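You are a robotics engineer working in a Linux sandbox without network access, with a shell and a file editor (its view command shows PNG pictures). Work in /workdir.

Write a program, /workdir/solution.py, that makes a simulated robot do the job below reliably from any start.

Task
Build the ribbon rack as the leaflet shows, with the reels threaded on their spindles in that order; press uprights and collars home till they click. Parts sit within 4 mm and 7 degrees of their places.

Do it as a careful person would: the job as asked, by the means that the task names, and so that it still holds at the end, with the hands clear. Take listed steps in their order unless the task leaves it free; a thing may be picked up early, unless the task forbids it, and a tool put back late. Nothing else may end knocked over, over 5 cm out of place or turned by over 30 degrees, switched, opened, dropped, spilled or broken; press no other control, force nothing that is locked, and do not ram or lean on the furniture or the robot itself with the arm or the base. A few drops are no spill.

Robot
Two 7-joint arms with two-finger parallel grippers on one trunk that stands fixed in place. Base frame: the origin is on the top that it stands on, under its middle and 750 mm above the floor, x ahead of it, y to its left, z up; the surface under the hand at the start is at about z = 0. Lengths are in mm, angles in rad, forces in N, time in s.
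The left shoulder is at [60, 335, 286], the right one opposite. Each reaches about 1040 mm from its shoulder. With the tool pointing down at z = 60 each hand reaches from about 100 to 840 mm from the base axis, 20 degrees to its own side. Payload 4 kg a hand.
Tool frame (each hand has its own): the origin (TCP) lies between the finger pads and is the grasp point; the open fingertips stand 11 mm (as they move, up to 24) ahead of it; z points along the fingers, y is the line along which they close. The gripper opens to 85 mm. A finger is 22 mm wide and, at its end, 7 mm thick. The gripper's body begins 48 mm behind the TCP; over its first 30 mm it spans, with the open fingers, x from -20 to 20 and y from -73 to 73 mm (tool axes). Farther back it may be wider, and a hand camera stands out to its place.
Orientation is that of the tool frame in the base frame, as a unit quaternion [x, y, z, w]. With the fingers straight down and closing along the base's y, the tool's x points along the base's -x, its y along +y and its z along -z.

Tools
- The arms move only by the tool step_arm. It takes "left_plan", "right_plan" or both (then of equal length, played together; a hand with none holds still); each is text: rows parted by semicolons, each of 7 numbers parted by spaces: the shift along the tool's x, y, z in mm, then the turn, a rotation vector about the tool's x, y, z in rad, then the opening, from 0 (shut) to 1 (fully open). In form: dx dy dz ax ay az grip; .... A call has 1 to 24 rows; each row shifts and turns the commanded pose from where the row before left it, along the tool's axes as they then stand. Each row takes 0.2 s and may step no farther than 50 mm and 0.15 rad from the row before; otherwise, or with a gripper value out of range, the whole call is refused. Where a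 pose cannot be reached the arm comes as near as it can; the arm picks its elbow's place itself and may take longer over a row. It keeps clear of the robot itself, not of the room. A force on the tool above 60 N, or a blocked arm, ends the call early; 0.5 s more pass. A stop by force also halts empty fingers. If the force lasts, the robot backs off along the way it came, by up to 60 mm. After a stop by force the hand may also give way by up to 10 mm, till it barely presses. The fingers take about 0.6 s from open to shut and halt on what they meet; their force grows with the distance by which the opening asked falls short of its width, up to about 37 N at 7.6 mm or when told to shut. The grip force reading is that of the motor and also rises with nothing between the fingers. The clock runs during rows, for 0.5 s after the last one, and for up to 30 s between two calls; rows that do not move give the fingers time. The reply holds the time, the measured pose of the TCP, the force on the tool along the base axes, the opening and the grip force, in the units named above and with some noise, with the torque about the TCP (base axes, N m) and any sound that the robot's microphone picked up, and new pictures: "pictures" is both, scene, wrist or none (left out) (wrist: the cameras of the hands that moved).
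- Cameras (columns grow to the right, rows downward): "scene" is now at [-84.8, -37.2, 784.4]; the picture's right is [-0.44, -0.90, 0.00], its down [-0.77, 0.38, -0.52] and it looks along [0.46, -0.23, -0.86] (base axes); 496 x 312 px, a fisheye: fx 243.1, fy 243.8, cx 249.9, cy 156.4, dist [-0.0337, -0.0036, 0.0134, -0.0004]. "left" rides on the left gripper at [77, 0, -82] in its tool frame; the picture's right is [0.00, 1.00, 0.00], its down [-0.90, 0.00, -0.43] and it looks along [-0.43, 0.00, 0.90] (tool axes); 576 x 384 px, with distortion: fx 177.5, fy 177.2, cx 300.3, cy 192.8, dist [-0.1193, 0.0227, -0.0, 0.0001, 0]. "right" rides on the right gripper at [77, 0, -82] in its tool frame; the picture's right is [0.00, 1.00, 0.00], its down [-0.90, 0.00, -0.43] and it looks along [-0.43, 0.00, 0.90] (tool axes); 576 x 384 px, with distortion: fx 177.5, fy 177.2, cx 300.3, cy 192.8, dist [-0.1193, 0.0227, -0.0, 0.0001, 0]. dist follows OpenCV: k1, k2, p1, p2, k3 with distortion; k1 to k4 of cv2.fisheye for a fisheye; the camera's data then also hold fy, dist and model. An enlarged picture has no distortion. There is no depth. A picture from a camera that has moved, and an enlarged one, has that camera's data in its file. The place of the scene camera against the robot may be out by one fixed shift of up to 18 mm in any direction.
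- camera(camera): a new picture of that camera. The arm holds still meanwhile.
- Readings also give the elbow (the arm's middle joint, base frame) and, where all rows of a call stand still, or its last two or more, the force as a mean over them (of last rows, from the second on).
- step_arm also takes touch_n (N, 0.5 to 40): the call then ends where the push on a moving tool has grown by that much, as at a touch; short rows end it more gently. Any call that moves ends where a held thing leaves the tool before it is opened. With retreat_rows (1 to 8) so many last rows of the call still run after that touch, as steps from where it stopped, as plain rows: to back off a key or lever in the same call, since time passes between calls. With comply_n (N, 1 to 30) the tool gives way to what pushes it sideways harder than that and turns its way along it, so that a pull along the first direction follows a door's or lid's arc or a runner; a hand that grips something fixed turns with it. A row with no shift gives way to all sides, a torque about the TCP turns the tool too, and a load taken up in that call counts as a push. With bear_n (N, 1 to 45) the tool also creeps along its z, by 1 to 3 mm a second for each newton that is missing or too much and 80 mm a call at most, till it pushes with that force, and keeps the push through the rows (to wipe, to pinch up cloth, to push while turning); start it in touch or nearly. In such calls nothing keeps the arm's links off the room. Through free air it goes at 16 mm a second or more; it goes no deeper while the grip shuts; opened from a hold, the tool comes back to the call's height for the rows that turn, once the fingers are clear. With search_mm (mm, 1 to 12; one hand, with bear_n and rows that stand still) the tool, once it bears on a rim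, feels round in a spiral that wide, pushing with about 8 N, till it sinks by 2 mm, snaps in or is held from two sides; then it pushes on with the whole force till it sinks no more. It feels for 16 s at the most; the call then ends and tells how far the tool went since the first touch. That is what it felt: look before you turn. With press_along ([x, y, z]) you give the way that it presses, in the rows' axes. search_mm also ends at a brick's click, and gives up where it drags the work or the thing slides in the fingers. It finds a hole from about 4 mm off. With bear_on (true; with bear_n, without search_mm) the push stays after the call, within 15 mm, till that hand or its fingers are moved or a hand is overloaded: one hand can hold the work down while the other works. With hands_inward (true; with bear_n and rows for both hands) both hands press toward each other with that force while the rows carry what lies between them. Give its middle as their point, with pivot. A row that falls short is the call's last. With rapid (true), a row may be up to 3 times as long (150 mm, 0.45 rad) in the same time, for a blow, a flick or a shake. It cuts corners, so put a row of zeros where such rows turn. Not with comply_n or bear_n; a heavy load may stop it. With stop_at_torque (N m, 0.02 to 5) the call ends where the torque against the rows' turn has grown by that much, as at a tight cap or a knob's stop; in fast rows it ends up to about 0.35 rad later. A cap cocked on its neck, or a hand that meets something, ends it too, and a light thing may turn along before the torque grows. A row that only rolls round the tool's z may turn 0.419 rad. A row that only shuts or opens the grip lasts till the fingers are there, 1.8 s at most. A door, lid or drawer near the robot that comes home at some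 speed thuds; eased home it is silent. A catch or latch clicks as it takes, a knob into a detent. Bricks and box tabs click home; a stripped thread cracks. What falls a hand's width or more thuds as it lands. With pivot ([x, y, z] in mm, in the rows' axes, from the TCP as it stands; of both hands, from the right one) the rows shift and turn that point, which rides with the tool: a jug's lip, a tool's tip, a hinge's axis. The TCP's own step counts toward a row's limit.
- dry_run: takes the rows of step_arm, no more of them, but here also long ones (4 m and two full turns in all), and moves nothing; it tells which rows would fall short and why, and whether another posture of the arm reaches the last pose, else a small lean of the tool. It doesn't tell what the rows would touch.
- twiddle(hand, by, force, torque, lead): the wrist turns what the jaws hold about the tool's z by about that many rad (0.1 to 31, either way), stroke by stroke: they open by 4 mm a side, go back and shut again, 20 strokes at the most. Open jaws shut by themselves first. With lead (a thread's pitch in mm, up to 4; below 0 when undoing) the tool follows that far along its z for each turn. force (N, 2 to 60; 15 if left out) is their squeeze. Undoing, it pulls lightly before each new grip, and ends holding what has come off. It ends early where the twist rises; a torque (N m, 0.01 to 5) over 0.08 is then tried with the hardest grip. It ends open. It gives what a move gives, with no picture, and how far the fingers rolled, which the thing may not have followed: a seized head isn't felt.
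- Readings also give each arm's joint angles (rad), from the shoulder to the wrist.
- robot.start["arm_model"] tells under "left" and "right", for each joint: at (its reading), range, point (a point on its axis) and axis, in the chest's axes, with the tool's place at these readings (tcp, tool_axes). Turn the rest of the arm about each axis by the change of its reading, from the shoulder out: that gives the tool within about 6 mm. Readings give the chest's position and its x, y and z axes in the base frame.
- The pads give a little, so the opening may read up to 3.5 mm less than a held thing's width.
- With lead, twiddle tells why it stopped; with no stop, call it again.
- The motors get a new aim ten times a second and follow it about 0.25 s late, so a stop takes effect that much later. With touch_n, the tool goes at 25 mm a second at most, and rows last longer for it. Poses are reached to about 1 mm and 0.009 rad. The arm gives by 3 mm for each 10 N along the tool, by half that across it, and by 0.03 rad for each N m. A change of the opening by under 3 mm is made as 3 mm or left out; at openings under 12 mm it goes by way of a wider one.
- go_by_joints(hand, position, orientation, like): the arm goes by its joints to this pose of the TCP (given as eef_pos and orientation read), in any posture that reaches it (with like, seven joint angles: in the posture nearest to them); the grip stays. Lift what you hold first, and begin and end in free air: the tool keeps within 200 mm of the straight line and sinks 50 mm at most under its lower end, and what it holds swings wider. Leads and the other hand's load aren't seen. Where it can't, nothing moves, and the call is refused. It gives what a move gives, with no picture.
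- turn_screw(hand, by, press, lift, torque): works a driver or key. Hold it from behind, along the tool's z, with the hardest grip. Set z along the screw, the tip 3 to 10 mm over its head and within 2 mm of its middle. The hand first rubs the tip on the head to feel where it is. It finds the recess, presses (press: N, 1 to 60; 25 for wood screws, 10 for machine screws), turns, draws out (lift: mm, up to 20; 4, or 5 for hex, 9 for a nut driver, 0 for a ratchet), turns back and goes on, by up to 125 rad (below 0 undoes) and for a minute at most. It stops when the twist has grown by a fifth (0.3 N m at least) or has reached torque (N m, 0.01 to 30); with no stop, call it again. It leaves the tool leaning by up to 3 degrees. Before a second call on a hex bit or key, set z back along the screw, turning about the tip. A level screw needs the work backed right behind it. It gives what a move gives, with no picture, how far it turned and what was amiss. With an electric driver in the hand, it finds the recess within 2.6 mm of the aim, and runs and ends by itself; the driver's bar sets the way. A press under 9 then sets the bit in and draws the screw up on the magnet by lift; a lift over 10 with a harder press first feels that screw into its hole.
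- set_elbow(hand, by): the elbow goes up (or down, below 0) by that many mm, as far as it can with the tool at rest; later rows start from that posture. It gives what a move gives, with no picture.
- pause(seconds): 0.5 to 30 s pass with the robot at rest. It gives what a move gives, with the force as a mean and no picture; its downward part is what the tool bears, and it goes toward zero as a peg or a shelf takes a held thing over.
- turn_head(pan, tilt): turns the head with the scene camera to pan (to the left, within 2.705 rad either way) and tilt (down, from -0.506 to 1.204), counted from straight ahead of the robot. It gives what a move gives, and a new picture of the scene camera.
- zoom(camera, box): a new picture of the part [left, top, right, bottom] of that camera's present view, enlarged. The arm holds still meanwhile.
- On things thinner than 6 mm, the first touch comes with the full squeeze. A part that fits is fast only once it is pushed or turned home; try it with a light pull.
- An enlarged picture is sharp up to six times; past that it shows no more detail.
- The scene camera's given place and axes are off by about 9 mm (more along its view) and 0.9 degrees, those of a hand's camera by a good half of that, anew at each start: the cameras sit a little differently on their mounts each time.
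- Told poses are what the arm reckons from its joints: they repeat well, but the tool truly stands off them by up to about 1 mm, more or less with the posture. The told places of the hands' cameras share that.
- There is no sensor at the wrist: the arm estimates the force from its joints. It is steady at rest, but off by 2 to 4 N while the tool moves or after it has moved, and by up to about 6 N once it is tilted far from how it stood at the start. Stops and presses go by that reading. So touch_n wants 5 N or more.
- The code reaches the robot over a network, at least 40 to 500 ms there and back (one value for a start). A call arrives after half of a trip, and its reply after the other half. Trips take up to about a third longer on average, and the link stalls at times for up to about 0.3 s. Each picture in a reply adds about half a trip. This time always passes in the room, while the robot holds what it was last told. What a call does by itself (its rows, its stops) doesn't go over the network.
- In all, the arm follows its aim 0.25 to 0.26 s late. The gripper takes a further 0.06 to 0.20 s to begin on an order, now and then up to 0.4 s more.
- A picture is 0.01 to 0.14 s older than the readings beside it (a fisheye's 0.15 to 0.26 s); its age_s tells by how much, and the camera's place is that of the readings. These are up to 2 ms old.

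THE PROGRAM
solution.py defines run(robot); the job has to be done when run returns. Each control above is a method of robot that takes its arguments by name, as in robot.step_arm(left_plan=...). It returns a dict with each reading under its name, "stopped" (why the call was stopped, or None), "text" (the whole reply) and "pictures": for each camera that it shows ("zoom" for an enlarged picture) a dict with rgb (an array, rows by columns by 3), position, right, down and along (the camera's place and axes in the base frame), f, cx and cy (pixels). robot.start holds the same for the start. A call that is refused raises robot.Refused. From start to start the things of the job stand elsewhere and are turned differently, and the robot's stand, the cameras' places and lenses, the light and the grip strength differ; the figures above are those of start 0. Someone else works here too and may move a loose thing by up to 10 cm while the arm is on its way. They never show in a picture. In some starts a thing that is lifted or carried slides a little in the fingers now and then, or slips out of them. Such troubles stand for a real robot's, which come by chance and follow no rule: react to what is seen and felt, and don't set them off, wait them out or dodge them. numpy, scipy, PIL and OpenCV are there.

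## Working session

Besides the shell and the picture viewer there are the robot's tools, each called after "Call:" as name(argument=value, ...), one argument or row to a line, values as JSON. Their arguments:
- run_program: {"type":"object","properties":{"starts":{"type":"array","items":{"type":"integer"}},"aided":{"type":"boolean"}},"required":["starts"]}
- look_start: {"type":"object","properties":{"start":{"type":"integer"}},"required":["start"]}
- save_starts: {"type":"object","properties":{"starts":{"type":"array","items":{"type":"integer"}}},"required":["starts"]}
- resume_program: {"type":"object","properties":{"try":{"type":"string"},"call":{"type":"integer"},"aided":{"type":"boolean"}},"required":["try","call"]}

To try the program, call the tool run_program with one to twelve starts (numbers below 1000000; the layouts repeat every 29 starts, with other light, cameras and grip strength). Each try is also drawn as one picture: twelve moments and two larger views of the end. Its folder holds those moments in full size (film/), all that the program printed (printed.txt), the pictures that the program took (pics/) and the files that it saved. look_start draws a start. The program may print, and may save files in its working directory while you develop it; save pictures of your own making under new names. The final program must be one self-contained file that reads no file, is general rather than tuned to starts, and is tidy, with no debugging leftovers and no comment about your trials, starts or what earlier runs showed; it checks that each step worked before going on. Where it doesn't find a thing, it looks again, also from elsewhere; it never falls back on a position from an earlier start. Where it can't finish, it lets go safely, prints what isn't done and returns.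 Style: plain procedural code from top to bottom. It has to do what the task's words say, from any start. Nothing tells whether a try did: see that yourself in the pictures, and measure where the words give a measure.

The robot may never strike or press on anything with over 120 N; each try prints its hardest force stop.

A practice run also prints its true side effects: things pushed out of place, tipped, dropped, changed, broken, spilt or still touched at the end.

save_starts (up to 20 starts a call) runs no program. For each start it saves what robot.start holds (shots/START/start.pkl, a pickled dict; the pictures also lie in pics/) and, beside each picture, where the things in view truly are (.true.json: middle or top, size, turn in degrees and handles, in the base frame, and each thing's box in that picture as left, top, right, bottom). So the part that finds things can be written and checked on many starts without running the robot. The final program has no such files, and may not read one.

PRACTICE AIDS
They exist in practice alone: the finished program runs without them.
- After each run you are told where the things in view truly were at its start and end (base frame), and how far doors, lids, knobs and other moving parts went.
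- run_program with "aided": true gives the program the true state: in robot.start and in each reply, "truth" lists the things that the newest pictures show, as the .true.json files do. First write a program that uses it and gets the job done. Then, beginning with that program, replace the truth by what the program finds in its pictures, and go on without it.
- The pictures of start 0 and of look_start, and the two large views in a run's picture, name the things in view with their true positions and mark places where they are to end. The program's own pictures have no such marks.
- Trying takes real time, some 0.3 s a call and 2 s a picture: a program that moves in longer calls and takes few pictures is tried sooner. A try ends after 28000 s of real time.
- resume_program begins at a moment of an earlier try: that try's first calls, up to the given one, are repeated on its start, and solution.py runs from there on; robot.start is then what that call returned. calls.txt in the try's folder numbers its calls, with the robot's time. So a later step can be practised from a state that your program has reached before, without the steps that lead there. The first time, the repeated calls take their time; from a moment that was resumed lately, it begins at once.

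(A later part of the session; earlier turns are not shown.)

```bash
cd /workdir; cat src/d_look.py src/c_vision.py
```

```text
# ---------------------------------------------------------------- looking

def lookout(point, distance, yaw, slant=0.0, pitch=0.0):
    """The tool's pose at which the camera sees the point at this distance, slant degrees towards the fingers."""
    frame, slant = downward(yaw, pitch), np.radians(slant)
    return shifted(frame, point - placed(frame, (77 - distance * np.sin(slant), 0, distance * np.cos(slant) - 82)))


def snap_part(hand, part, margin=14.0):
    """An enlarged picture of as much of the part as the hand's camera can see from where it stands."""
    state = HANDS[hand]
    wide = dict(view_of(hand, state['lens'], tool_pose(hand), reading(hand, 'gripper_width')), told=tool_pose(hand) @ state['mount'])
    edges = edges_in(wide, part, part['pose'])
    return snap(hand, placed(part['pose'], edges[:, :3]) if len(edges) > 20 else outline_of(part), margin)


def calibrate(hand):
    """Looks at the base from all round to learn how the camera truly sits on the hand."""
    base, side = PARTS['base'], 1 if hand == 'left' else -1
    middle, views = placed(base['pose'], (0, 0, BASE_TOP)), []
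    for yaw, distance, slant in ((0, 330, 8), (0, 215, 8), (90, 235, 8), (180, 215, 8), (180, 330, 8), (250, 280, 8),
                                 (135, 290, 0), (45, 290, 0), (90, 350, 0), (215, 350, 0)):
        goal = lookout(middle, distance, side * yaw, slant)
        if clearance([goal], 85) > 18 and travel(hand, goal):
            views.append(snap(hand, outline_of(base), 14))
            if len(views) >= 6 and fit_camera(hand, base, views):
                return
    if not fit_camera(hand, base, views):
        raise Trouble(f'the {hand} camera does not see the base well')


def heights_of(part, frame):
    """How high each point of the part's skin lies above the large things; a step close beside it does not count."""
    skin = placed(frame, part['shape']['skin'])
    return skin[:, 2] - np.min([ground_under(skin + (x, y, 0)) for x, y in ((2, 0), (-2, 0), (0, 2), (0, -2))], 0)


def resting(part, frame, ray):
    """The pose at which the part would rest on the large things, found by tilting it and sliding it along the ray."""
    for _ in range(3):
        skin = placed(frame, part['shape']['skin'])
        middle = skin.mean(0)
        ways = np.array([unit(frame[:3, 2] * (1, 1, 0))] if part['kind'] != 'upright' and abs(frame[2, 2]) < 0.7 else [X, Y])
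        lifts = np.c_[np.ones(len(skin)), (skin - middle) @ ways.T]
        move = linprog(np.eye(len(ways) + 1)[0], -lifts, heights_of(part, frame), bounds=[(None, None)] + [(-0.1, 0.1)] * len(ways)).x
        frame = pose(middle + move[0] * ray, turn(np.cross(move[1:] @ ways, Z))) @ pose(-middle) @ frame
    return frame


def proof_for(part):
    """The share of the part's edges that has to show. Loose reels stray, and the bar hardly shows against its seat."""
    return GOOD_FIT - 0.12 * (part['kind'] in OPEN_ROLLS or (part['kind'] == 'bar' and part['on'] is not None))


def refit(part, views, reach=8.0):
    """Fits a resting part anew, close to where it is thought to be. Returns its pose and the share borne out."""
    kind, frame = part['kind'], part['pose']
    if not is_small(part):
        firm = freedom((20, 20, 0.5), (0.15, 0.15, 10))
        guesses = near(frame, reach, 2 + reach / 60, np.arange(-reach / 4, reach / 4 + 1, 2))
    elif kind == 'upright' and part['on'] is not None:
        firm, guesses = freedom((10, 10, 1), (0.01, 0.01, 5)), near(frame, reach, yaws=(-2, 0, 2))
    elif part['on'] is PARTS['tray'] and kind != 'bar':
        firm, leans = freedom((0.7, 0.7, 0.01), 2), np.linspace(-0.05, 0.05, 11)
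        guesses = [pointed(frame, (x, y, 1)) for x in leans for y in leans]
    else:
        reach, most = (14, 6) if part['on'] is None and kind in ('spindle', 'bar') else (reach, 2)      # these may have rolled
        firm, guesses = freedom((10, 10, 3), (4, 4, 5)), near(frame, reach, yaws=range(-most, most + 1, 2), heights=(-4, 0, 4))
    frame, share = best_fit(part, views, firm, [frame] + best_guesses(part, views, guesses))
    if part['shape']['rods'] and kind != 'collar' and abs(frame[2, 2]) < 0.7:
        frame, share = best_fit(part, views, firm, [frame @ pose((0, 0, z)) for z in (0, -9, -6, -3, 3, 6, 9)], 2.0)
    if is_disc(part) or abs(frame[2, 2]) < 0.7:
        ray = np.mean([line_of_sight(view, part) for view in views], 0)
        rest = resting(part, frame, ray) if part['on'] is None else part['pose']
        rest, rest_share = fit(part, views, freedom((10, 10, 0.2), (0.15, 0.15, 5)), 3.0, rest)
        still_seated = part['on'] is not None and rest_share > proof_for(part) + 0.04
        if still_seated or (rest_share > share - 0.1 and rest[2, 3] > frame[2, 3] - 12):
            return rest, rest_share
        if part['on'] is None:
            frame = shifted(frame, max(0, -heights_of(part, frame).min()) * ray)
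    return frame, share


def check_part(part, views):
    """Whether the views show the part about where it is thought to be; if so, its pose is put right.

    A part that is hard to see from here, but is found in its place time and again, needs less and less proof.
    """
    frame, share = refit(part, views)
    if share < proof_for(part) - 0.1 * part['doubts']:
        part['doubts'] = min(3, part['doubts'] + 1)
        return False
    move_part(part, frame)
    part['doubts'] = 0
    return True


def fit_held(part, view, slide):
    """Fits a held part that has slid by about so much along its axis, and may have swung or cocked in the fingers."""
    tool, guess = view['tool'], part['pose'] @ pose((0, 0, slide))
    pad = tool @ pose((0, 0, fingertip(grip_width(part)) - 10))
    across = unit(np.cross(Y, part['in_hand'][:3, 2]))
    square = {'upright': 0.01, 'spindle': 0.6, 'bar': 0.6}.get(part['kind'], 4)
    cocks = [spun(across, angle) for angle in (range(-9, 10, 3) if square > 1 else [0])]
    slips = np.array([pad @ pose((x, 0, z)) @ spun(Y, angle) for x in range(-10, 11, 2) for z in range(-6, 17, 2)
                      for angle in range(-24, 25, 3)])[:, None] @ np.array(cocks) @ inverse(pad) @ guess
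    firm = freedom((4, 0.7, 4), (square, 5, square), tool[:3, :3], pad[:3, 3] - guess[:3, 3])
    guesses = [guess] + best_guesses(dict(part, pose=guess), [view], slips, 1.0, 5, 3)
    usual, fits = len(edges_in(view, part, part['pose'])), [fit(part, [view], firm, 2.0, each) for each in guesses]
    return max(((frame, share * min(1, len(edges_in(view, part, frame)) / (0.9 * usual + 1)) ** 0.4) for frame, share in fits),
               key=lambda found: found[1])


def check_held(hand):
    """Measures how the part lies in the fingers. Returns whether that worked."""
    part = HANDS[hand]['held']
    frame, share = fit_held(part, snap_part(hand, part, 10), 0)
    if share < 0.8 and part['shape']['rods'] and not is_disc(part):
        view = snap_part(hand, part, 40)
        slid = max((fit_held(part, view, slide) for slide in range(-64, 65, 16)), key=lambda found: found[1])
        frame, share = slid if slid[1] > share + 0.05 else (frame, share)
    if share < (0.76 if part['kind'] in ROLLS else GOOD_FIT - 0.1):
        return False
    part['pose'], part['in_hand'] = frame, inverse(tool_pose(hand)) @ frame
    return True
# ---------------------------------------------------------------- pictures and model fitting

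def camera_of(picture):
    axes = Rotation.from_matrix(np.array([picture['right'], picture['down'], picture['along']]).T).as_matrix()
    return pose(picture['position'], axes)


def eye_pose(view):
    return view['told'] @ HANDS[view['hand']]['correction']


def pixels(view, points):
    local = placed(inverse(eye_pose(view)), points)
    return local[..., :2] / np.maximum(local[..., 2:], 1) * view['f'] + view['centre']


def snap(hand, points, margin=12.0):
    """An enlarged picture of these points from where the hand stands."""
    state = HANDS[hand]
    lens = state['lens']
    local = placed(inverse(tool_pose(hand) @ state['mount'] @ state['correction']), np.reshape(points, (-1, 3)))
    depth = np.maximum(local[:, 2:], 20)
    rays = np.clip(np.vstack([(local[:, :2] - margin) / depth, (local[:, :2] + margin) / depth]), (-1.7, -1.2), (1.7, 1.2))
    low, high = rays.min(0), rays.max(0)
    corners = np.array([low, high, (low[0], high[1]), (high[0], low[1])])
    r2 = (corners ** 2).sum(1, keepdims=True)
    spots = corners * (1 + lens['dist'][0] * r2 + lens['dist'][1] * r2 ** 2) * lens['f'] + (lens['cx'], lens['cy'])
    size = np.array(lens['rgb'].shape[1::-1])
    first = np.clip(spots.min(0), 0, size - 40)
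    last = np.clip(spots.max(0), first + 40, size)
    picture = STATE['robot'].zoom(camera=hand, box=[int(v) for v in (*first, *np.ceil(last))])['pictures']['zoom']
    return view_of(hand, picture, tool_pose(hand), float(reading(hand, 'gripper_width')))


def view_of(hand, picture, tool, opening):
    rgb = np.asarray(picture['rgb'], np.float32)
    return {'hand': hand, 'rgb': cv2.GaussianBlur(rgb, (0, 0), 0.8), 'told': camera_of(picture), 'f': picture['f'],
            'centre': np.array([picture['cx'], picture['cy']]), 'tool': tool, 'opening': round(float(opening))}


def suited(view, part):
    """The view as it shows the part best: from afar, the shiny bar stands out by how brassy each pixel is."""
    distance = gap(eye_pose(view), part['pose'])[0]
    if part['kind'] != 'bar' or distance < 340:
        return view
    if 'brass' not in view:
        _, green, blue = cv2.split(view['rgb'])
        highlight = cv2.getStructuringElement(cv2.MORPH_ELLIPSE, (2 * round(2.2 * view['f'] / distance) + 1,) * 2)
        brass = cv2.morphologyEx((green - blue) / (green + blue + 40), cv2.MORPH_CLOSE, highlight)
        view['brass'] = cv2.merge([100 + 80 * brass] * 3)
    return dict(view, rgb=view['brass'])


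def outline_of(part):
    """Corners of the box round a part."""
    return placed(part['pose'], block(*np.c_[part['shape']['low'], part['shape']['high']].ravel()))


def sample(image, spots):
    flat = spots.reshape(-1, 2).astype(np.float32)
    rows = -(-len(flat) // 1024)
    grid = np.resize(flat, (rows, 1024, 2))
    values = cv2.remap(image, grid, None, cv2.INTER_LINEAR, borderMode=cv2.BORDER_REPLICATE)
    return values.reshape(rows * 1024, -1)[:len(flat)].reshape(*spots.shape[:-1], -1)


def in_sight(view, points, but=None):
    """Which points lie in the picture and are hidden neither by the hand nor by a known part."""
    eye, spots = eye_pose(view)[:3, 3], pixels(view, points)
    seen = ((spots > 4) & (spots < np.array(view['rgb'].shape[1::-1]) - 5)).all(1)
    blockers = [(fingers_shape(view['opening']), view['tool'], 1.5)]
    blockers += [(part['shape'], part['pose'], -0.3) for part in PARTS.values() if part['name'] != but]
    for shape, frame, grow in blockers:
        if seen.any():
            seen[seen] = ~hidden_by(shape, frame, points[seen], eye, grow)
    return seen


@lru_cache(maxsize=None)
def fingers_shape(opening):
    return make_shape(hand_shape(opening)['pieces'][:8], spacing=0)


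def edges_from(eye, shape, frame):
    """Edge samples of the shape, in its own axes, that face the eye."""
    local = placed(inverse(frame), eye)
    edges = [shape['edges']]
    for radius, z0, z1 in shape['rods']:
        if np.hypot(*local[:2]) > 1.5 * radius:
            half = np.arccos(radius / np.hypot(*local[:2]))
            for bearing in np.arctan2(local[1], local[0]) + np.array([-half, half]):
                x, y = radius * np.cos(bearing), radius * np.sin(bearing)
                edges.append(line((x, y, z0), (x, y, z1), 3.0))
    edges = np.vstack(edges)
    across = np.linalg.norm(np.cross(unit(local - edges[:, :3]), edges[:, 3:]), axis=1) > 0.25
    return edges[across & ~hidden_by(shape, frame, placed(frame, edges[:, :3]), eye, -0.7)]


def edges_in(view, part, frame):
    """Edge samples of the part, in its own axes, that the view would show with the part at this pose."""
    edges = edges_from(eye_pose(view)[:3, 3], part['shape'], frame)
    return edges[in_sight(view, placed(frame, edges[:, :3]), part['name'])]


def edge_offsets(view, points, directions, reach):
    """For each edge sample: its pixel, its normal, how far along that the picture has an edge, and how clear that is."""
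    spots = pixels(view, points)
    along = unit(pixels(view, points + 0.1 * directions) - spots)
    normal = along[:, ::-1] * (-1, 1)
    steps = np.arange(-reach - 1.5, reach + 1.6, 0.5)
    probes = (spots[:, None, None] + steps[:, None, None] * normal[:, None, None]
              + np.arange(-2, 3)[:, None] * along[:, None, None])
    profile = sample(view['rgb'], probes).mean(2)
    slope = np.linalg.norm(profile[:, 2:] - profile[:, :-2], axis=2) * 11 / np.sqrt(profile.mean((1, 2))[:, None] + 8)
    before, here, after, steps = slope[:, :-2], slope[:, 1:-1], slope[:, 2:], steps[2:-2]
    merit = np.where((here >= before) & (here > after), np.sqrt(here) * np.exp(-(steps / reach) ** 2), 0)
    best = np.arange(len(points)), merit.argmax(1)
    offset = steps[best[1]] + 0.25 * (before[best] - after[best]) / (before[best] - 2 * here[best] + after[best] - 1e-9)
    clear = np.where(merit[best] > 0, np.clip((here[best] - 2) / 8, 0, 1), 0)
    return spots, normal, np.where(clear > 0, offset, 0), clear


def edge_terms(view, part, frame, edges, reach):
    """For each edge sample: its offset (px), weight, slope against a small move of the part, and clearness."""
    eye = eye_pose(view)
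    points = placed(frame, edges[:, :3])
    local = placed(inverse(eye), points)
    reach = float(np.clip(reach * view['f'] / np.median(local[:, 2]), 2.0, 24.0))
    _, normal, offset, clear = edge_offsets(view, points, edges[:, 3:] @ frame[:3, :3].T, reach)
    slope = view['f'] / local[:, 2:] * np.c_[normal, -(normal * local[:, :2]).sum(1) / local[:, 2]] @ eye[:3, :3].T
    weight = clear / (1 + (offset / (0.35 * reach)) ** 2) ** 2
    return offset, weight, np.c_[slope, np.cross(points - frame[:3, 3], slope)], clear


def chroma(hue, saturation):
    return saturation * np.exp(1j * np.radians(hue))


def colour_match(rgb, colour):
    hsv = cv2.cvtColor(rgb.reshape(-1, 1, 3) / 255, cv2.COLOR_RGB2HSV).reshape(rgb.shape)
    return np.exp(-np.abs((chroma(hsv[..., 0], hsv[..., 1]) - chroma(*COLOURS[colour][:2])) / 0.25) ** 2)


def colour_share(part, views, frames):
    """For each of these poses of threaded reels: how well the views show every reel's colour where that would be."""
    reels, shown, agreed = THREADED[part['kind']], 1.0, 0.0
    for view, colour in product(views, reels):
        heights = reel_seat(colour)[2, 3] + 1 + np.array([[-0.25], [0.25]]) * reel_width(colour)
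        eyes = np.einsum('nij,ni->nj', frames[:, :3, :3], eye_pose(view)[:3, 3] - frames[:, :3, 3]) - heights.mean() * Z
        bearings = np.arctan2(eyes[:, 1], eyes[:, 0])[:, None, None] + np.array([-0.9, 0, 0.9])
        local = np.stack(np.broadcast_arrays(26 * np.cos(bearings), 26 * np.sin(bearings), heights), -1).reshape(-1, 6, 3)
        spots = pixels(view, local @ frames[:, :3, :3].transpose(0, 2, 1) + frames[:, None, :3, 3])
        weight = ((spots > 0) & (spots < view['rgb'].shape[1::-1])).all(-1) * (1 - unit(eyes)[:, 2:] ** 2) / len(reels)
        agreed += (weight * colour_match(sample(view['rgb'], spots), colour)).sum(1)
        shown += weight.sum(1)
    return agreed / shown


def nudged(frame, move):
    return pose(frame[:3, 3] + move[:3], turn(move[3:]) @ frame[:3, :3])


def jolted(part, frames, count, shift, degrees):
    """So many poses of the part, each one of these with a random jolt about its middle."""
    random, middle = np.random.default_rng(0), pose(middle_of(part['shape']))
    frames = np.resize(frames, (count, 4, 4)) @ middle
    frames[:, :3, :3] = Rotation.from_rotvec(random.normal(0, np.radians(degrees), (count, 3))).as_matrix() @ frames[:, :3, :3]
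    frames[:, :3, 3] += random.normal(0, shift, (count, 3))
    return frames @ inverse(middle)


def move_between(start, end):
    return np.r_[end[:3, 3] - start[:3, 3], turn_of(end[:3, :3] @ start[:3, :3].T)]


def freedom(shift, degrees, axes=np.eye(3), pivot=(0, 0, 0)):
    """How firmly a fit holds to its first guess: the spread along and about these axes, at a pivot off the origin."""
    spread = np.r_[np.broadcast_to(shift, 3), np.radians(np.broadcast_to(degrees, 3))]
    lever = np.eye(6)
    lever[:3, 3:] = np.cross(np.eye(3), pivot).T
    scaled = np.kron(np.eye(2), axes.T) @ lever / spread[:, None]
    return scaled.T @ scaled


def fit(part, views, firm, reach=4.0, guess=None):
    """Fits the part's edges to the views. Returns its pose and the share of its edges that the pictures bear out."""
    guess = part['pose'] if guess is None else guess
    frame, shown, slack = guess, [], 1.1 if part['kind'] in THREADED else 0.5
    for i, now in enumerate(np.r_[np.geomspace(reach, slack + 0.1, 7), slack + 0.1]):
        if i % 3 == 0:
            shown = [(suited(view, part), edges_in(view, part, frame)) for view in views]
            shown = [(view, edges) for view, edges in shown if len(edges) > 7]
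        normal = firm.copy()
        pull = -firm @ move_between(guess, frame)
        agreed = []
        for view, edges in shown:
            offset, weight, slope, clear = edge_terms(view, part, frame, edges, now)
            weight = weight * 0.5 * min(1.0, 0.8 / now)
            normal += slope.T @ (slope * weight[:, None])
            pull += slope.T @ (offset * weight)
            allowed = np.maximum(1.2, slack * np.linalg.norm(slope[:, :3], axis=1))
            agreed.append(np.minimum(1, 2 * clear) / (1 + np.abs(offset / allowed) ** 4))
        if not agreed:
            return guess, 0.0
        frame = nudged(frame, np.linalg.solve(normal, pull))
    return frame, float(np.concatenate(agreed).mean())


def edge_field(image, blur):
    """For each pixel the doubled direction of its colour edge, up to 1 long, smeared over blur pixels."""
    soft = np.sqrt(image + 8) * 22
    dx, dy = cv2.Sobel(soft, cv2.CV_32F, 1, 0) / 8, cv2.Sobel(soft, cv2.CV_32F, 0, 1) / 8
    xx, yy, xy = (dx * dx).sum(2), (dy * dy).sum(2), (dx * dy).sum(2)
    field = np.dstack([xx - yy, 2 * xy]) / (xx + yy + 40)[..., None]
    return cv2.GaussianBlur(field, (0, 0), blur)


def across_doubled(along):
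    """What the edge field holds on edges that run along these directions."""
    return np.stack([along[..., 1] ** 2 - along[..., 0] ** 2, -2 * along[..., 0] * along[..., 1]], -1)


def distinct(part, frames, count, apart):
    """The first so many of these poses of the part that lie this far apart."""
    marks, chosen = (part['shape']['low'], part['shape']['high']), []
    for frame in frames:
        if len(chosen) < count and all(np.abs(placed(frame, marks) - placed(other, marks)).max() > apart for other in chosen):
            chosen.append(frame)
    return chosen


def best_guesses(part, views, guesses, blur=1.5, count=3, apart=4.0):
    """Of many poses close to the part's, the few whose edges agree best with the views."""
    guesses = np.reshape(guesses, (-1, 4, 4))
    score = np.zeros(len(guesses))
    for view in views:
        edges = edges_in(view, part, part['pose'])
        if len(edges) < 8:
            continue
        edges = edges[::-(-len(edges) // 150)]
        scale = view['f'] / np.linalg.norm(placed(part['pose'], edges[:, :3].mean(0)) - eye_pose(view)[:3, 3])
        field = edge_field(suited(view, part)['rgb'], max(1.0, blur * scale))
        points = edges[:, :3] @ guesses[:, :3, :3].transpose(0, 2, 1) + guesses[:, None, :3, 3]
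        spots = pixels(view, points)
        along = unit(pixels(view, points + 0.1 * edges[:, 3:] @ guesses[:, :3, :3].transpose(0, 2, 1)) - spots)
        score += (sample(field, spots) * across_doubled(along)).sum(2).mean(1)
    return distinct(part, guesses[np.argsort(-score)[:400]], count, apart)


def best_fit(part, views, firm, guesses, reach=3.0):
    return max((fit(part, views, firm, reach, guess) for guess in guesses), key=lambda found: found[1])


def near(frame, reach=8.0, step=2.0, yaws=(0,), heights=(0,)):
    """The pose, shifted and turned about the vertical in small steps."""
    steps = np.arange(-reach, reach + 0.1, step)
    turned = [nudged(frame, np.radians([0, 0, 0, 0, 0, yaw])) for yaw in yaws]
    return [shifted(each, (x, y, z)) for each in turned for x in steps for y in steps for z in heights]


def line_of_sight(view, part):
    """The step towards the camera that raises the part by 1 mm."""
    ray = eye_pose(view)[:3, 3] - placed(part['pose'], middle_of(part['shape']))
    return ray / ray[2]


def look_alikes(part, ray):
    """Poses of a loose part that differ in height, slant or end for end, and look much the same along the ray."""
    middle, leans = pose(middle_of(part['shape'])), np.linspace(-0.6, 0.6, 11)
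    frame = part['pose'] @ middle
    if abs(frame[2, 2]) < 0.7:
        flips = (pose(), spun(X, 180)) if part['kind'] == 'spindle' else (pose(),)
        turned = [pointed(each, each[:3, 2] + lean * ray) @ flip for each in near(frame, 0, 1, range(-6, 7, 3))
                  for lean in np.linspace(-0.18, 0.18, 7) for flip in flips]
        leaned = [each @ pose((0, 0, z)) for each in turned for z in range(-36, 37, 3)]
    else:
        top = pose(part['shape']['high'] * Z)
        leaned = [pointed(frame @ top, (x, y, 1)) @ inverse(pivot) for x in leans for y in leans for pivot in (top, pose())]
    slides = np.array([pose(up * ray) for up in range(-8, 25, 4)])
    return (slides[:, None] @ np.array(leaned) @ inverse(middle)).reshape(-1, 4, 4)


def above_ground(part, frames):
    """At which of these poses the part's core lies clear of the table and of the large things."""
    shape = part['shape']
    core = middle_of(shape) + np.linspace(-0.4, 0.4, 9)[:, None] * (shape['high'] - shape['low']) * Z
    points = (core @ frames[:, :3, :3].transpose(0, 2, 1) + frames[:, None, :3, 3]).reshape(-1, 3)
    clear = points[:, 2] > -1
    for other in PARTS.values():
        if other['kind'] in ('tray', 'mat', 'base', 'rack'):
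            clear &= distances_to(other, points) > -1
    return clear.reshape(len(frames), -1).all(1)


def fit_loose(part, views, ray):
    """Fits a part whose height and slant are hardly known. Returns its pose and the share borne out."""
    guesses, fits = look_alikes(part, ray), [(part['pose'], 0.0)]
    for rough in best_guesses(part, views, guesses[above_ground(part, guesses)], 1.5, 8, 4):
        for guess in best_guesses(part, views, near(rough, 3, 1.5, (-1, 0, 1), (-3, 0, 3)), 0.8, 1):
            fits.append(fit(part, views, freedom(6, 6), 3.0, guess))
    return max(fits, key=lambda found: found[1] * above_ground(part, found[0][None])[0])


def fit_camera(hand, part, views):
    """Fits the camera's true place on the hand, and the pose of a part on the table. Returns whether the views agree."""
    guess, sightings = part['pose'], []
    for view in views:
        guesses = best_guesses(part, [view], near(guess, 18, 2, (-1.5, 0, 1.5), (-12, -8, -4, 0, 4, 8, 12)), count=6, apart=3)
        frame, share = best_fit(part, [view], freedom(20, 3), guesses)
        if share > 0.8:
            sightings.append((view['told'], inverse(eye_pose(view)) @ frame))
    if len(sightings) < 4:
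        return False

    def misfit(move):
        frame, correction = nudged(guess, move[:6]), nudged(np.eye(4), move[6:])
        errors = [move_between(frame, told @ correction @ seen) / np.repeat((0.4, 0.005), 3) for told, seen in sightings]
        return np.concatenate(errors + [move / (30, 30, 0.1, 1e-4, 1e-4, 1, 4, 4, 4, 0.006, 0.006, 0.006)])

    best = least_squares(misfit, np.zeros(12), loss='soft_l1', x_scale='jac')
    part['pose'], HANDS[hand]['correction'] = nudged(guess, best.x[:6]), nudged(np.eye(4), best.x[6:])
    return np.sqrt(np.mean(best.fun ** 2)) < 2
```

```bash
cd /workdir; cat src/b_motion.py src/z_dev.py offc.py
```

```text
# ---------------------------------------------------------------- the arms

def reading(hand, what):
    return np.array(STATE['reply'][f'{hand}_{what}'], float)


def tool_pose(hand):
    return pose(reading(hand, 'eef_pos'), Rotation.from_quat(reading(hand, 'orientation')).as_matrix())


def other_hand(hand):
    return 'left' if hand == 'right' else 'right'


def arm_at(hand, joints):
    """Tool pose, Jacobian and the joints' places for these joint angles."""
    model = STATE['arms'][hand]
    axes, shift, points, lines = np.eye(3), STATE['chest'], np.empty((7, 3)), np.empty((7, 3))
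    for i, angle in enumerate(joints - model['at']):
        points[i], lines[i] = axes @ model['point'][i] + shift, axes @ model['axis'][i]
        axes = axes @ turn(model['axis'][i] * angle)
        shift = points[i] - axes @ model['point'][i]
    tool = pose(axes @ model['tcp'] + shift, axes @ model['tool_axes'].T)
    return tool, np.vstack([np.cross(lines, tool[:3, 3] - points).T, 300 * lines.T]), points


def follow(hand, joints, path):
    """The joint angles at the end of the path, taking least steps as the arm does; None where it would fall short."""
    low, high = STATE['arms'][hand]['range'].T
    spare = np.array([0.1, 0.1, 0.1, 0.2, 0.1, 0.05, 0.08])
    low, high = np.minimum(low + spare, joints - 0.01), np.maximum(high - spare, joints + 0.01)
    for goal in path:
        for _ in range(8):
            tool, jacobian, points = arm_at(hand, joints)
            error = np.r_[goal[:3, 3] - tool[:3, 3], 300 * cv2.Rodrigues(goal[:3, :3] @ tool[:3, :3].T)[0].ravel()]
            if np.linalg.norm(error) < 3:
                break
            step = jacobian.T @ np.linalg.solve(jacobian @ jacobian.T + 4 * np.eye(6), error)
            joints = joints + step * min(1, 0.2 / np.abs(step).max())
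        else:
            return None
        if (joints < low).any() or (joints > high).any() or not links_clear(hand, points):
            return None
    return joints


def links_clear(hand, points):
    """Whether upper arm, forearm and wrist keep off the table, the tall things, the trunk and the other shoulder."""
    t = np.linspace(0, 1, 8)[:, None]
    links = np.vstack([points[a] + t * (points[b] - points[a]) for a, b in ((2, 3), (3, 5), (5, 6))])
    posts = np.array([(-40, 0), STATE['shoulders'][other_hand(hand)][:2]])
    if links[:, 2].min() < 110 or np.linalg.norm(links[:, None, :2] - posts, axis=2).min() < 170:
        return False
    low = links[links[:, 2] < 340]
    return not len(low) or all(distance_to(part, low, 70) > 58 for part in PARTS.values()
                               if part['shape']['high'][2] > 100 and 'hand' not in part)


def between(start, goal, step=20.0, degrees=6.0, round_turns=0):
    """Poses from start (left out) to goal on a straight line; round_turns adds whole turns about the tool's z."""
    swung = pointed(start, goal[:3, 2])
    swing = turn_of(swung[:3, :3] @ start[:3, :3].T)
    roll = np.radians(yaw_of(inverse(swung) @ goal)) + 2 * np.pi * round_turns
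    way = goal[:3, 3] - start[:3, 3]
    count = int(max(np.linalg.norm(way) / step, np.degrees(np.hypot(roll, np.linalg.norm(swing))) / degrees)) + 1
    return [pose(start[:3, 3] + way * t, turn(swing * t) @ start[:3, :3] @ turn(roll * t * Z))
            for t in np.arange(1, count + 1) / count]


def clearance(path, opening, load=None, ignore=(), enough=25.0):
    """Least distance of the hand, and of a load (shape, pose in the tool), to the table and the parts on a path.

    Fingertips have to come close to what they pick from, so room above table, mats and base counts fourfold.
    """
    skin = hand_shape(round(opening))['skin']
    if load is not None:
        skin = np.vstack([skin, placed(load[1], load[0]['skin'])])
    path = np.array(path)
    points = (skin @ path[:, :3, :3].transpose(0, 2, 1) + path[:, None, :3, 3]).reshape(-1, 3)
    least = min(enough, 4 * points[:, 2].min())
    for part in PARTS.values():
        if least > 0 and part['name'] not in ignore and 'hand' not in part:
            corners = outline_of(part)
            close = points[points[:, 2] < corners[:, 2].max() + least]
            close = close[((close[:, :2] > corners[:, :2].min(0) - least) & (close[:, :2] < corners[:, :2].max(0) + least)).all(1)]
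            least = min(least, distance_to(part, close, least) * (4 if part['kind'] in ('mat', 'tray', 'base') else 1))
    return least


def load_of(hand):
    part = HANDS[hand]['held']
    return None if part is None else (part['shape'], part['in_hand'])


def grips(hand, part):
    width = reading(hand, 'gripper_width')
    return abs(width + 1.5 - grip_width(part)) < 4.5 and width > squeeze_for(part) + 1.5


def take_reply(reply):
    STATE['reply'] = reply
    for hand, state in HANDS.items():
        if state['held'] is not None:
            state['held']['pose'] = tool_pose(hand) @ state['held']['in_hand']
    heard = ' '.join(line for line in reply['text'].splitlines() if line.startswith('heard'))
    STATE['clicks'] += 'snap' in heard or 'click' in heard
    STATE['popped'] |= ' pop' in heard
    return reply['stopped']


def play(hand, path, **options):
    """Runs the poses as rows. Returns why it was stopped, or None."""
    state = HANDS[hand]
    size = -(-len(path) // -(-len(path) // 24))
    for first in range(0, len(path), size):
        start, rows = state['aim'], []
        for frame in path[first:first + size]:
            step = move_between(state['aim'], frame).reshape(2, 3) @ state['axes']
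            rows.append(' '.join(f'{v:.5f}' for v in (*step.ravel(), state['grip'])))
            state['aim'], state['axes'] = frame, state['axes'] @ turn(step[1])
        stopped = take_reply(STATE['robot'].step_arm(**{f'{hand}_plan': ';'.join(rows)}, **options))
        if stopped and 'touch_n' in options:
            way = unit(state['aim'][:3, 3] - start[:3, 3])
            state['aim'] = shifted(state['aim'], way * (way @ (reading(hand, 'eef_pos') - state['aim'][:3, 3])))
        elif stopped or 'out of reach' in STATE['reply']['text']:
            state['aim'], state['axes'], stopped = tool_pose(hand), tool_pose(hand)[:3, :3], stopped or 'out of reach'
        part = state['held']
        if part is not None and 85 * state['grip'] < grip_width(part) and not grips(hand, part):
            state['held'] = None
            lose(part)
            raise Trouble(f"the {part['name']} slipped out")
        if stopped and 'held thing left' in stopped:
            reached = np.argmin([sum(gap(state['aim'], frame)) for frame in path])
            return play(hand, between(state['aim'], path[reached]) + path[reached + 1:], **options)
        if stopped:
            return stopped
    return None


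def wait(hand, rows=1):
    play(hand, [HANDS[hand]['aim']] * rows)


def set_opening(hand, opening):
    HANDS[hand]['grip'] = min(1.0, opening / 85)
    wait(hand, 3)
    return float(reading(hand, 'gripper_width'))


def go_straight(hand, goal, step=20.0):
    stopped = play(hand, between(HANDS[hand]['aim'], goal, step))
    if stopped:
        raise Trouble(f'the {hand} hand was stopped: {stopped}')


def rise(hand, by):
    """Goes straight up, as far as it can."""
    if by > 1:
        play(hand, between(HANDS[hand]['aim'], shifted(HANDS[hand]['aim'], by * Z)))


def go_exactly(hand, goal):
    """Goes straight to the goal, and makes up for what the arm falls short by."""
    go_straight(hand, goal)
    if gap(tool_pose(hand), goal)[0] > 0.7:
        HANDS[hand]['aim'] = tool_pose(hand)
        go_straight(hand, goal)


def feel_to(hand, goal, force=6.0, step=3.0):
    """Goes straight to the goal, or till the tool touches. Returns how much of the way is left."""
    way = unit(goal[:3, 3] - HANDS[hand]['aim'][:3, 3])
    step = max(step, min(10.0, gap(HANDS[hand]['aim'], goal)[0] / 23))
    play(hand, between(HANDS[hand]['aim'], goal, step), touch_n=force)
    return way @ (goal[:3, 3] - reading(hand, 'eef_pos'))


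def route(hand, joints, start, goal, opening, load):
    """A low free path up, across and down from start to goal, and the joint angles there; or None.

    A long load gets room to slide down in the fingers on the way.
    """
    at_ends, sag = clearance([start, goal], opening, load), 20 * (load is not None and load[0]['high'][2] > 50)
    lowest = max(start[2, 3], goal[2, 3])
    for round_turns in (0, 1, -1):
        if len(between(start, goal, 1e3, 10, round_turns)) > 38:
            continue
        for height in [None, *np.arange(lowest, max(lowest, 380) + 1, 25)]:
            first, second = (frame if height is None else shifted(frame, (height - frame[2, 3]) * Z) for frame in (start, goal))
            across = between(first, second, 28, 7.5, round_turns)
            needed, sunk = (min(16, at_ends - 0.5), across) if len(across) < 4 else (16, [shifted(frame, -sag * Z) for frame in across])
            if all(clearance(sunk[i::4], opening, load) > needed for i in range(min(4, len(across)))):
                path = [*between(start, first), *across, *between(second, goal)]
                path = [frame for before, frame in zip([start] + path, path) if max(gap(before, frame)) > 1e-3] or [goal]
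                arrival = follow(hand, joints, path)
                if arrival is not None and clearance(path, opening, load) > min(5, at_ends - 1):
                    return path, arrival
                if arrival is None and (height is not None and height > lowest + 60):
                    break
    return None


def opening_now(hand):
    state = HANDS[hand]
    return float(reading(hand, 'gripper_width')) if state['held'] is not None else 85 * state['grip']


def travel(hand, goal):
    """Goes to the goal through free air. Returns False, without moving, where there is no way."""
    state = HANDS[hand]
    found = route(hand, reading(hand, 'joint angles'), state['aim'], goal, opening_now(hand), load_of(hand))
    if found is None:
        return False
    stopped = play(hand, found[0])
    if stopped:
        raise Trouble(f'the {hand} hand was stopped: {stopped}')
    if gap(tool_pose(hand), goal)[0] > 1.2 or gap(tool_pose(hand), goal)[1] > 0.5:
        state['aim'] = tool_pose(hand)
        go_straight(hand, goal)
    return True


def park(hand):
    """Takes the hand aside, and gives the arm its usual posture again: elbow up and a little out."""
    state, side = HANDS[hand], 1 if hand == 'left' else -1
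    goal = shifted(downward(side * 90), (440, side * 560, HIGH))
    if gap(state['aim'], goal)[0] < 5 or state['held'] is not None:
        return
    if not travel(hand, goal) and not travel(hand, pointed(pose(goal[:3, 3], state['aim'][:3, :3]), -Z)):
        rise(hand, HIGH - state['aim'][2, 3])
    stopped = take_reply(STATE['robot'].go_by_joints(
        hand=hand, position=goal[:3, 3].tolist(), orientation=Rotation.from_matrix(goal[:3, :3]).as_quat().tolist(),
        like=[-1.15, 0.5, -0.85, 1.4, 0.38, 1.48, 1.75]))
    state['aim'] = tool_pose(hand) if stopped else goal
    state['axes'] = state['aim'][:3, :3]
    if stopped:
        raise Trouble(f'the {hand} arm was stopped: {stopped}')


# ================================================================ development only
import pickle, time, traceback, os
np.set_printoptions(precision=1, suppress=True, linewidth=200)
LOG = []; SHEET = []; CASES = []; CALLS = [0]
def log(*a): LOG.append(f"[{CALLS[0]} t{STATE['reply']['t']}] " + ' '.join(str(x) for x in a))
class Counting:
    def __init__(s, r): s.r = r; s.start = r.start; s.Refused = r.Refused
    def __getattr__(s, n):
        def f(**k):
            CALLS[0] += 1; r = getattr(s.r, n)(**k)
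            if 'left_eef_pos' in r:
                h = k.get('hand') or ('left' if 'left_plan' in k else 'right')
                snd = [l for l in r['text'].split('\n') if not l.startswith(('t:', 'left', 'right', 'chest', 'head'))]
                opts = {a: b for a, b in k.items() if 'plan' not in a and a != 'hand'} if n == 'step_arm' else ''
                LOG.append(f"  {CALLS[0]} {n} {h} {k.get(h+'_plan','').count(';')+1}r {opts or ''} t{r['t']} p{r[h+'_eef_pos']} e{np.array(r[h+'_eef_pos'])-HANDS[h]['aim'][:3,3]} F{r[h+'_wrist_force']} w{r[h+'_gripper_width']} q{np.array(r[h+'_joint angles'])} {' '.join(snd)[:200]}")
            return r
        return f
def draw(view, part, frame, text):
    im = np.ascontiguousarray(np.clip(view['rgb'], 0, 255).astype(np.uint8))
    for u, v in pixels(view, placed(frame, edges_in(view, part, frame)[:, :3])): cv2.circle(im, (int(u * 16), int(v * 16)), 14, (0, 255, 0), -1, cv2.LINE_AA, 4)
    cv2.putText(im, text, (3, 15), 0, 0.5, (0, 255, 255), 1)
    return im
def state_now():
    return {'PARTS': {n: {k: (v['name'] if k == 'on' and v else v) for k, v in p.items() if k not in ('shape', 'taken_from', 'seats', 'members')} for n, p in PARTS.items()},
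            'HANDS': {h: {k: (v['name'] if k == 'held' and v else v) for k, v in s.items() if k != 'lens'} for h, s in HANDS.items()},
            'arms': STATE['arms'], 'shoulders': STATE['shoulders'], 'chest': STATE['chest'], 'calls': CALLS[0],
            'reply': {k: v for k, v in STATE['reply'].items() if k not in ('pictures', 'truth', 'arm_model')}}
PICS = []
def keep_case(tag, name=None, views=()):
    ids = []
    for v in views:
        if 'id' not in v:
            v['id'] = len(PICS); PICS.append(dict({k: x for k, x in v.items() if k != 'brass'}, rgb=cv2.imencode('.jpg', np.clip(v['rgb'] + .5, 0, 255).astype(np.uint8), [1, 97, cv2.IMWRITE_JPEG_SAMPLING_FACTOR, cv2.IMWRITE_JPEG_SAMPLING_FACTOR_444])[1]))
        ids.append(v['id'])
    CASES.append(dict(state_now(), tag=tag, name=name, views=ids)); return len(CASES) - 1
def note(n, tag, part, before, frame, share, views):
    m = move_between(before, frame)
    text = f"{len(SHEET)} k{n} c{CALLS[0]} {tag} {part['name']} {share:.2f} d{m[:3]} r{np.degrees(m[3:])}"
    log('fit', text, 'at', frame[:3, 3])
    view = max(views, key=lambda v: len(edges_in(v, part, frame)))
    SHEET.append(cv2.imencode('.jpg', draw(view, part, frame, text)[..., ::-1], [1, 88])[1])
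_refit, _check_held, _best_fit, _look_round, _find_bench, _choose_grip, _fit_camera = refit, check_held, best_fit, look_round, find_bench, choose_grip, fit_camera
LAST = {}
_fit_held = fit_held
def fit_held(part, view, slide):
    r = _fit_held(part, view, slide)
    if 'fit' not in LAST or r[1] > LAST['fit'][1]: LAST['fit'] = r; LAST['views'] = [view]
    return r
def refit(part, views, *a):
    n = keep_case('refit', part['name'], views); r = _refit(part, views, *a); note(n, 'rest', part, part['pose'], *r, views); return r
def check_held(hand):
    part = HANDS[hand]['held']; before = part['pose']; state = state_now(); LAST.pop('fit', None); r = _check_held(hand)
    n = keep_case('held', part['name'], LAST['views']); CASES[n].update(state); note(n, 'held', part, before, *LAST['fit'], LAST['views']); return r
def look_round(*a):
    r = _look_round(*a); log('look_round case', keep_case('round', None, r), len(r)); return r
def find_bench():
    r = _find_bench(); log('bench case', keep_case('bench', None, r), {n: (p['pose'][:2, 3], round(yaw_of(p['pose']))) for n, p in PARTS.items()}); return r
def fit_camera(hand, part, views):
    n = keep_case('camera', hand, views); r = _fit_camera(hand, part, views); m = move_between(np.eye(4), HANDS[hand]['correction']); log('camera', n, hand, r, m[:3], np.degrees(m[3:]) * 10); return r
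def choose_grip(part, place, hands):
    n = keep_case('grip', part['name']); CASES[n]['place'] = dict(place, on=place['on']['name']); t = time.process_time()
    h, g = _choose_grip(part, place, hands); log('grip case', n, part['name'], h, 'pitch', round(angle_between(g[:3, 2], -Z)), 'z', round(g[2, 3]), 'cpu', round(time.process_time() - t, 1)); return h, g
_look_closely, _look_down, _take_stock = look_closely, look_down, take_stock
def look_down(*a):
    r = _look_down(*a); LAST['down'] = LAST.get('down', []) + r; return r
def look_closely(part, ray):
    LAST['down'] = []; before = part['pose']; state = state_now(); r = _look_closely(part, ray)
    n = keep_case('close', part['name'], LAST['down']); CASES[n].update(state, ray=ray, before=before, kind=part['kind'])
    for v in LAST['down']: note(n, 'close', part, before, part['pose'], fit(part, [v], freedom(2, 0.5), 2.0)[1], [v]); log('colour', colour_of(v, part) * (1, 100, 100))
    log('close', part['name'], r, len(LAST['down'])); return r
def take_stock():
    _take_stock(); log('stock', keep_case('stock'), 'LOST', list(LOST), {n: (placed(p['pose'], middle_of(p['shape'])).round().tolist(), round(angle_between(p['pose'][:3, 2], Z))) for n, p in PARTS.items() if is_small(p)})
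_fit_fallen = fit_fallen
def fit_fallen(part, views, guesses):
    n = keep_case('fallen', part['name'], views); CASES[n].update(kind=part['kind'], spot=part.get('last_seen')); r = _fit_fallen(part, views, guesses)
    note(n, 'fallen ' + part['kind'].split()[-1], part, r[0], *r, views)
    if part['kind'] in THREADED: log('colours', colour_share(part, views, r[0][None]) * 100)
    return r
DROPS = {}
_travel = travel
def travel(hand, goal):
    part = HANDS[hand]['held']
    if part is not None and DROPS.get(part['name']) is not None:
        f = DROPS.pop(part['name']); found = route(hand, reading(hand, 'joint angles'), HANDS[hand]['aim'], goal, opening_now(hand), load_of(hand))
        play(hand, found[0][:max(1, round(f * len(found[0])))]); log('TEST DROP', part['name'], f, centre_of(part)); print('test drop', part['name'], centre_of(part).round())
        set_opening(hand, grip_width(part) + 14); set_opening(hand, squeeze_for(part))
    return _travel(hand, goal)
_init = Trouble.__init__
def _logged(s, *a): log('TROUBLE', *a); _init(s, *a)
Trouble.__init__ = _logged
_run = globals().get('run')
def run(robot):
    robot = Counting(robot); t0 = time.time()
    try: dev(robot)
    except Exception:
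        print(traceback.format_exc()[-600:]); print('\n'.join(l[:200] for l in LOG[-2:]))
    finally:
        print('cpu', round(time.process_time()))
        open('log.txt', 'w').write('\n'.join(LOG)); pickle.dump(SHEET, open('sheet.pkl', 'wb')); pickle.dump((CASES, PICS), open('cases.pkl', 'wb'))
exec(open('/workdir/off.py').read())
def load(run):
    global CASES,PICS
    CASES,PICS=pickle.load(open(sorted(glob.glob(f'/workdir/runs/{run}*'))[0]+'/cases.pkl','rb'))
    return CASES
def restore(c):
    PARTS.clear();HANDS.clear()
    STATE.update(arms=c['arms'],shoulders=c['shoulders'],chest=c['chest'],reply=c['reply'],clicks=0,failed=[],takes=[])
    for n,p in c['PARTS'].items(): PARTS[n]=dict({'doubts':0},**p,shape=shape_of(p['kind']))
    for p in PARTS.values(): p['on']=PARTS.get(p['on'])
    for h,s in c['HANDS'].items(): HANDS[h]=dict(s,held=PARTS.get(s['held']))
    return [dict(PICS[i],rgb=cv2.imdecode(PICS[i]['rgb'],1).astype(np.float32)) for i in c['views']]
def cases(tag): return [c for c in CASES if c['tag']==tag]
```

```bash
cd /workdir; grep -n "upright" runs/028_start6/log.txt | grep -v "stock" | cut -c1-190 | head -70; cat runs/028_start6/printed.txt | head -30
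```

```text
52:[64 t129.4] fit 5 k9 c64 rest upright 1 0.87 d[ 0.3 -1.   0.1] r[-0.  -0.  -0.3] at [ 483.3 -445.6   21. ]
56:[64 t129.4] fit 9 k13 c64 rest upright 2 0.90 d[ 0.2 -1.   0.2] r[-0.  -0.  -0.3] at [ 483.2 -505.5   21.1]
111:[91 t210.4] grip case 38 upright 1 right pitch 15 z 66 cpu 0.8
116:[95 t220.8] fit 37 k40 c95 rest upright 1 0.86 d[ 0.5 -0.3  0.9] r[-0.   0.  -0.1] at [ 483.7 -445.3   21.4]
122:[100 t232.0] TEST DROP upright 1 0.3828938810851704 [ 506.1 -373.8  250.5]
125:[102 t234.9] TROUBLE the upright 1 slipped out
145:[129 t278.0] fit 41 k45 c129 rest upright 2 0.90 d[ 1.1 -1.5  0.3] r[-0. -0. -0.] at [ 484.1 -506.5   20.9]
163:[129 t278.0] fit 59 k63 c129 rest upright 1 0.30 d[ 3.8 -3.2 -0. ] r[ 0.  -0.   0.9] at [ 487.5 -448.5   21.4]
164:[129 t278.0] fit 60 k64 c129 rest upright 1 0.42 d[-7.6  0.  -0. ] r[0.  0.  0.1] at [ 476.1 -445.3   21.4]
165:[129 t278.0] fit 61 k65 c129 rest upright 1 0.28 d[-0.2  0.2  0. ] r[0.  0.  0.1] at [ 483.4 -445.1   21.4]
166:[129 t278.0] fit 62 k66 c129 rest upright 1 0.21 d[-4.3 -3.   0. ] r[ 0.  -0.   1.9] at [ 565.3 -137.    24. ]
167:[129 t278.0] fit 63 k67 c129 rest upright 1 0.16 d[-0.2  8.  -0.1] r[ 0.  -0.  -0.1] at [ 569.4 -126.    23.9]
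178:[142 t310.0] fit 64 k68 c142 rest upright 1 0.22 d[-8.  -6.6 -0.3] r[0.  0.  2.6] at [ 475.7 -451.9   21.1]
179:[142 t310.0] fit 65 k69 c142 rest upright 1 0.23 d[4.2 8.1 0.1] r[ 0.  -0.  -0.2] at [ 487.9 -437.2   21.5]
180:[142 t310.0] fit 66 k70 c142 rest upright 1 0.33 d[-8.5 -0.7 -0.3] r[0.  0.  0.7] at [ 475.2 -446.    21.1]
186:[150 t318.8] fit 67 k71 c150 rest upright 1 0.19 d[-3.7  8.3 -0.4] r[0. 0. 0.] at [ 565.9 -125.7   23.6]
187:[150 t318.8] fit 68 k72 c150 rest upright 1 0.15 d[-0.3 -1.4 -0. ] r[-0.  -0.  -0.4] at [ 569.3 -135.3   24. ]
188:[150 t318.8] fit 69 k73 c150 rest upright 1 0.24 d[-0.   0.1 -0.5] r[ 0.  -0.   0.5] at [ 569.6 -133.9   23.5]
192:[155 t339.8] fit 70 k74 c155 rest upright 1 0.51 d[-2.5  0.1 17. ] r[-17.2  12.3  -1.1] at [ 552.4 -360.3   27.4]
193:[155 t339.8] fit 71 k75 c155 close upright 1 0.60 d[  1.7   0.9 -11.6] r[10.2 -3.6  2.2] at [ 554.9 -360.4   10.4]
195:[155 t339.8] fit 72 k75 c155 close upright 1 0.65 d[  1.7   0.9 -11.6] r[10.2 -3.6  2.2] at [ 554.9 -360.4   10.4]
197:[155 t339.8] close upright 1 True 2
240:[194 t419.9] TROUBLE there is no way to get the upright 1 to its place
241:[194 t419.9] grip case 85 upright 2 right pitch 0 z 66 cpu 0.1
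246:[198 t433.1] fit 83 k87 c198 rest upright 2 0.87 d[ 0.5 -0.4  1. ] r[-0.  0.  0.] at [ 484.1 -505.4   21.6]
253:[204 t448.5] TEST DROP upright 2 0.9543640856479745 [ 569.5 -130.6  117.3]
258:[209 t453.2] fit 84 k88 c209 held upright 2 0.80 d[ -1.1   3.6 -18. ] r[6.9 1.  0. ] at [ 569.4 -130.6   35.4]
262:[213 t455.6] fit 86 k90 c213 held upright 2 0.87 d[ 0.   1.2 -5.1] r[-0.6 -0.1  0. ] at [ 565.9 -134.1   39.9]
266:[217 t458.2] fit 88 k92 c217 held upright 2 0.90 d[0.3 0.2 0.1] r[ 0.1  0.  -0. ] at [ 566.  -134.5   51.4]
290:[240 t488.7] TROUBLE there is no way to get the upright 1 to its place
291:[240 t488.7] TROUBLE there is no way to lay the upright 1 aside
311:[258 t525.9] TROUBLE there is no way to get the upright 1 to its place
312:[258 t525.9] TROUBLE there is no way to lay the upright 1 aside
313:[258 t525.9] TROUBLE the upright 1 cannot be taken
344:[284 t569.3] fit 108 k116 c284 rest upright 1 0.61 d[-2.8 -0.7 17. ] r[-17.4  12.2   0.1] at [ 552.2 -361.1   27.4]
345:[284 t569.3] fit 109 k117 c284 rest upright 1 0.75 d[-2.8  4.3 16.9] r[-2.5  3.3  0.6] at [ 552.1 -356.2   27.3]
395:[328 t669.8] TROUBLE there is no way to get the upright 1 to its place
396:[328 t669.8] TROUBLE there is no way to get the upright 1 to its place
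397:[328 t669.8] TROUBLE there is no way to get the upright 1 to its place
398:[328 t669.8] TROUBLE there is no way to get the upright 1 to its place
399:[328 t669.8] TROUBLE there is no way to get the upright 1 to its place
400:[328 t669.8] TROUBLE there is no way to get the upright 1 to its place
401:[328 t669.8] TROUBLE there is no way to get the upright 1 to its place
402:[328 t669.8] TROUBLE there is no way to get the upright 1 to its place
403:[328 t669.8] TROUBLE there is no way to get the upright 1 to its place
404:[328 t669.8] TROUBLE there is no way to get the upright 1 to its place
405:[328 t669.8] TROUBLE there is no way to get the upright 1 to its place
406:[328 t669.8] TROUBLE there is no way to get the upright 1 to its place
407:[328 t669.8] TROUBLE there is no way to get the upright 1 to its place
408:[328 t669.8] TROUBLE there is no way to get the upright 1 to its place
409:[328 t669.8] TROUBLE there is no way to get the upright 1 to its place
410:[328 t669.8] TROUBLE there is no way to get the upright 1 to its place
411:[328 t669.8] TROUBLE there is no way to get the upright 1 to its place
412:[328 t669.8] TROUBLE there is no way to get the upright 1 to its place
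413:[328 t669.8] TROUBLE there is no way to get the upright 1 to its place
414:[328 t669.8] TROUBLE there is no way to get the upright 1 to its place
415:[328 t669.8] TROUBLE there is no way to get the upright 1 to its place
416:[328 t669.8] TROUBLE there is no way to lay the upright 1 aside
417:[328 t669.8] TROUBLE the upright 1 cannot be taken
449:[355 t730.6] fit 135 k164 c355 rest upright 1 0.74 d[-1.8 -6.8  0.8] r[-3.1  2.4 -0.1] at [ 550.3 -363.    28.1]
482:[385 t803.5] TROUBLE there is no way to get the upright 1 to its place
483:[385 t803.5] TROUBLE there is no way to get the upright 1 to its place
484:[385 t803.5] TROUBLE there is no way to get the upright 1 to its place
485:[385 t803.5] TROUBLE there is no way to get the upright 1 to its place
486:[385 t803.5] TROUBLE there is no way to get the upright 1 to its place
487:[385 t803.5] TROUBLE there is no way to get the upright 1 to its place
488:[385 t803.5] TROUBLE there is no way to get the upright 1 to its place
489:[385 t803.5] TROUBLE there is no way to get the upright 1 to its place
490:[385 t803.5] TROUBLE there is no way to get the upright 1 to its place
491:[385 t803.5] TROUBLE there is no way to get the upright 1 to its place
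test drop upright 1 [ 506. -374.  251.]
Looking again: the upright 1 slipped out.
test drop upright 2 [ 569. -131.  117.]
Looking again: the upright 1 cannot be taken.
Looking again: the upright 1 cannot be taken.
Looking again: there is no way to get the upright 1 to its place.
Looking again: there is no way to get the upright 1 to its place.
Looking again: the upright 1 is not where it was.
Looking again: the upright 1 is not where it was.
Stopped, because the upright 1 is not where it was. Not done: setting the uprights, threading and laying in the upper roll, threading and laying in the lower roll, laying in the bar, the last look.
cpu 245
```

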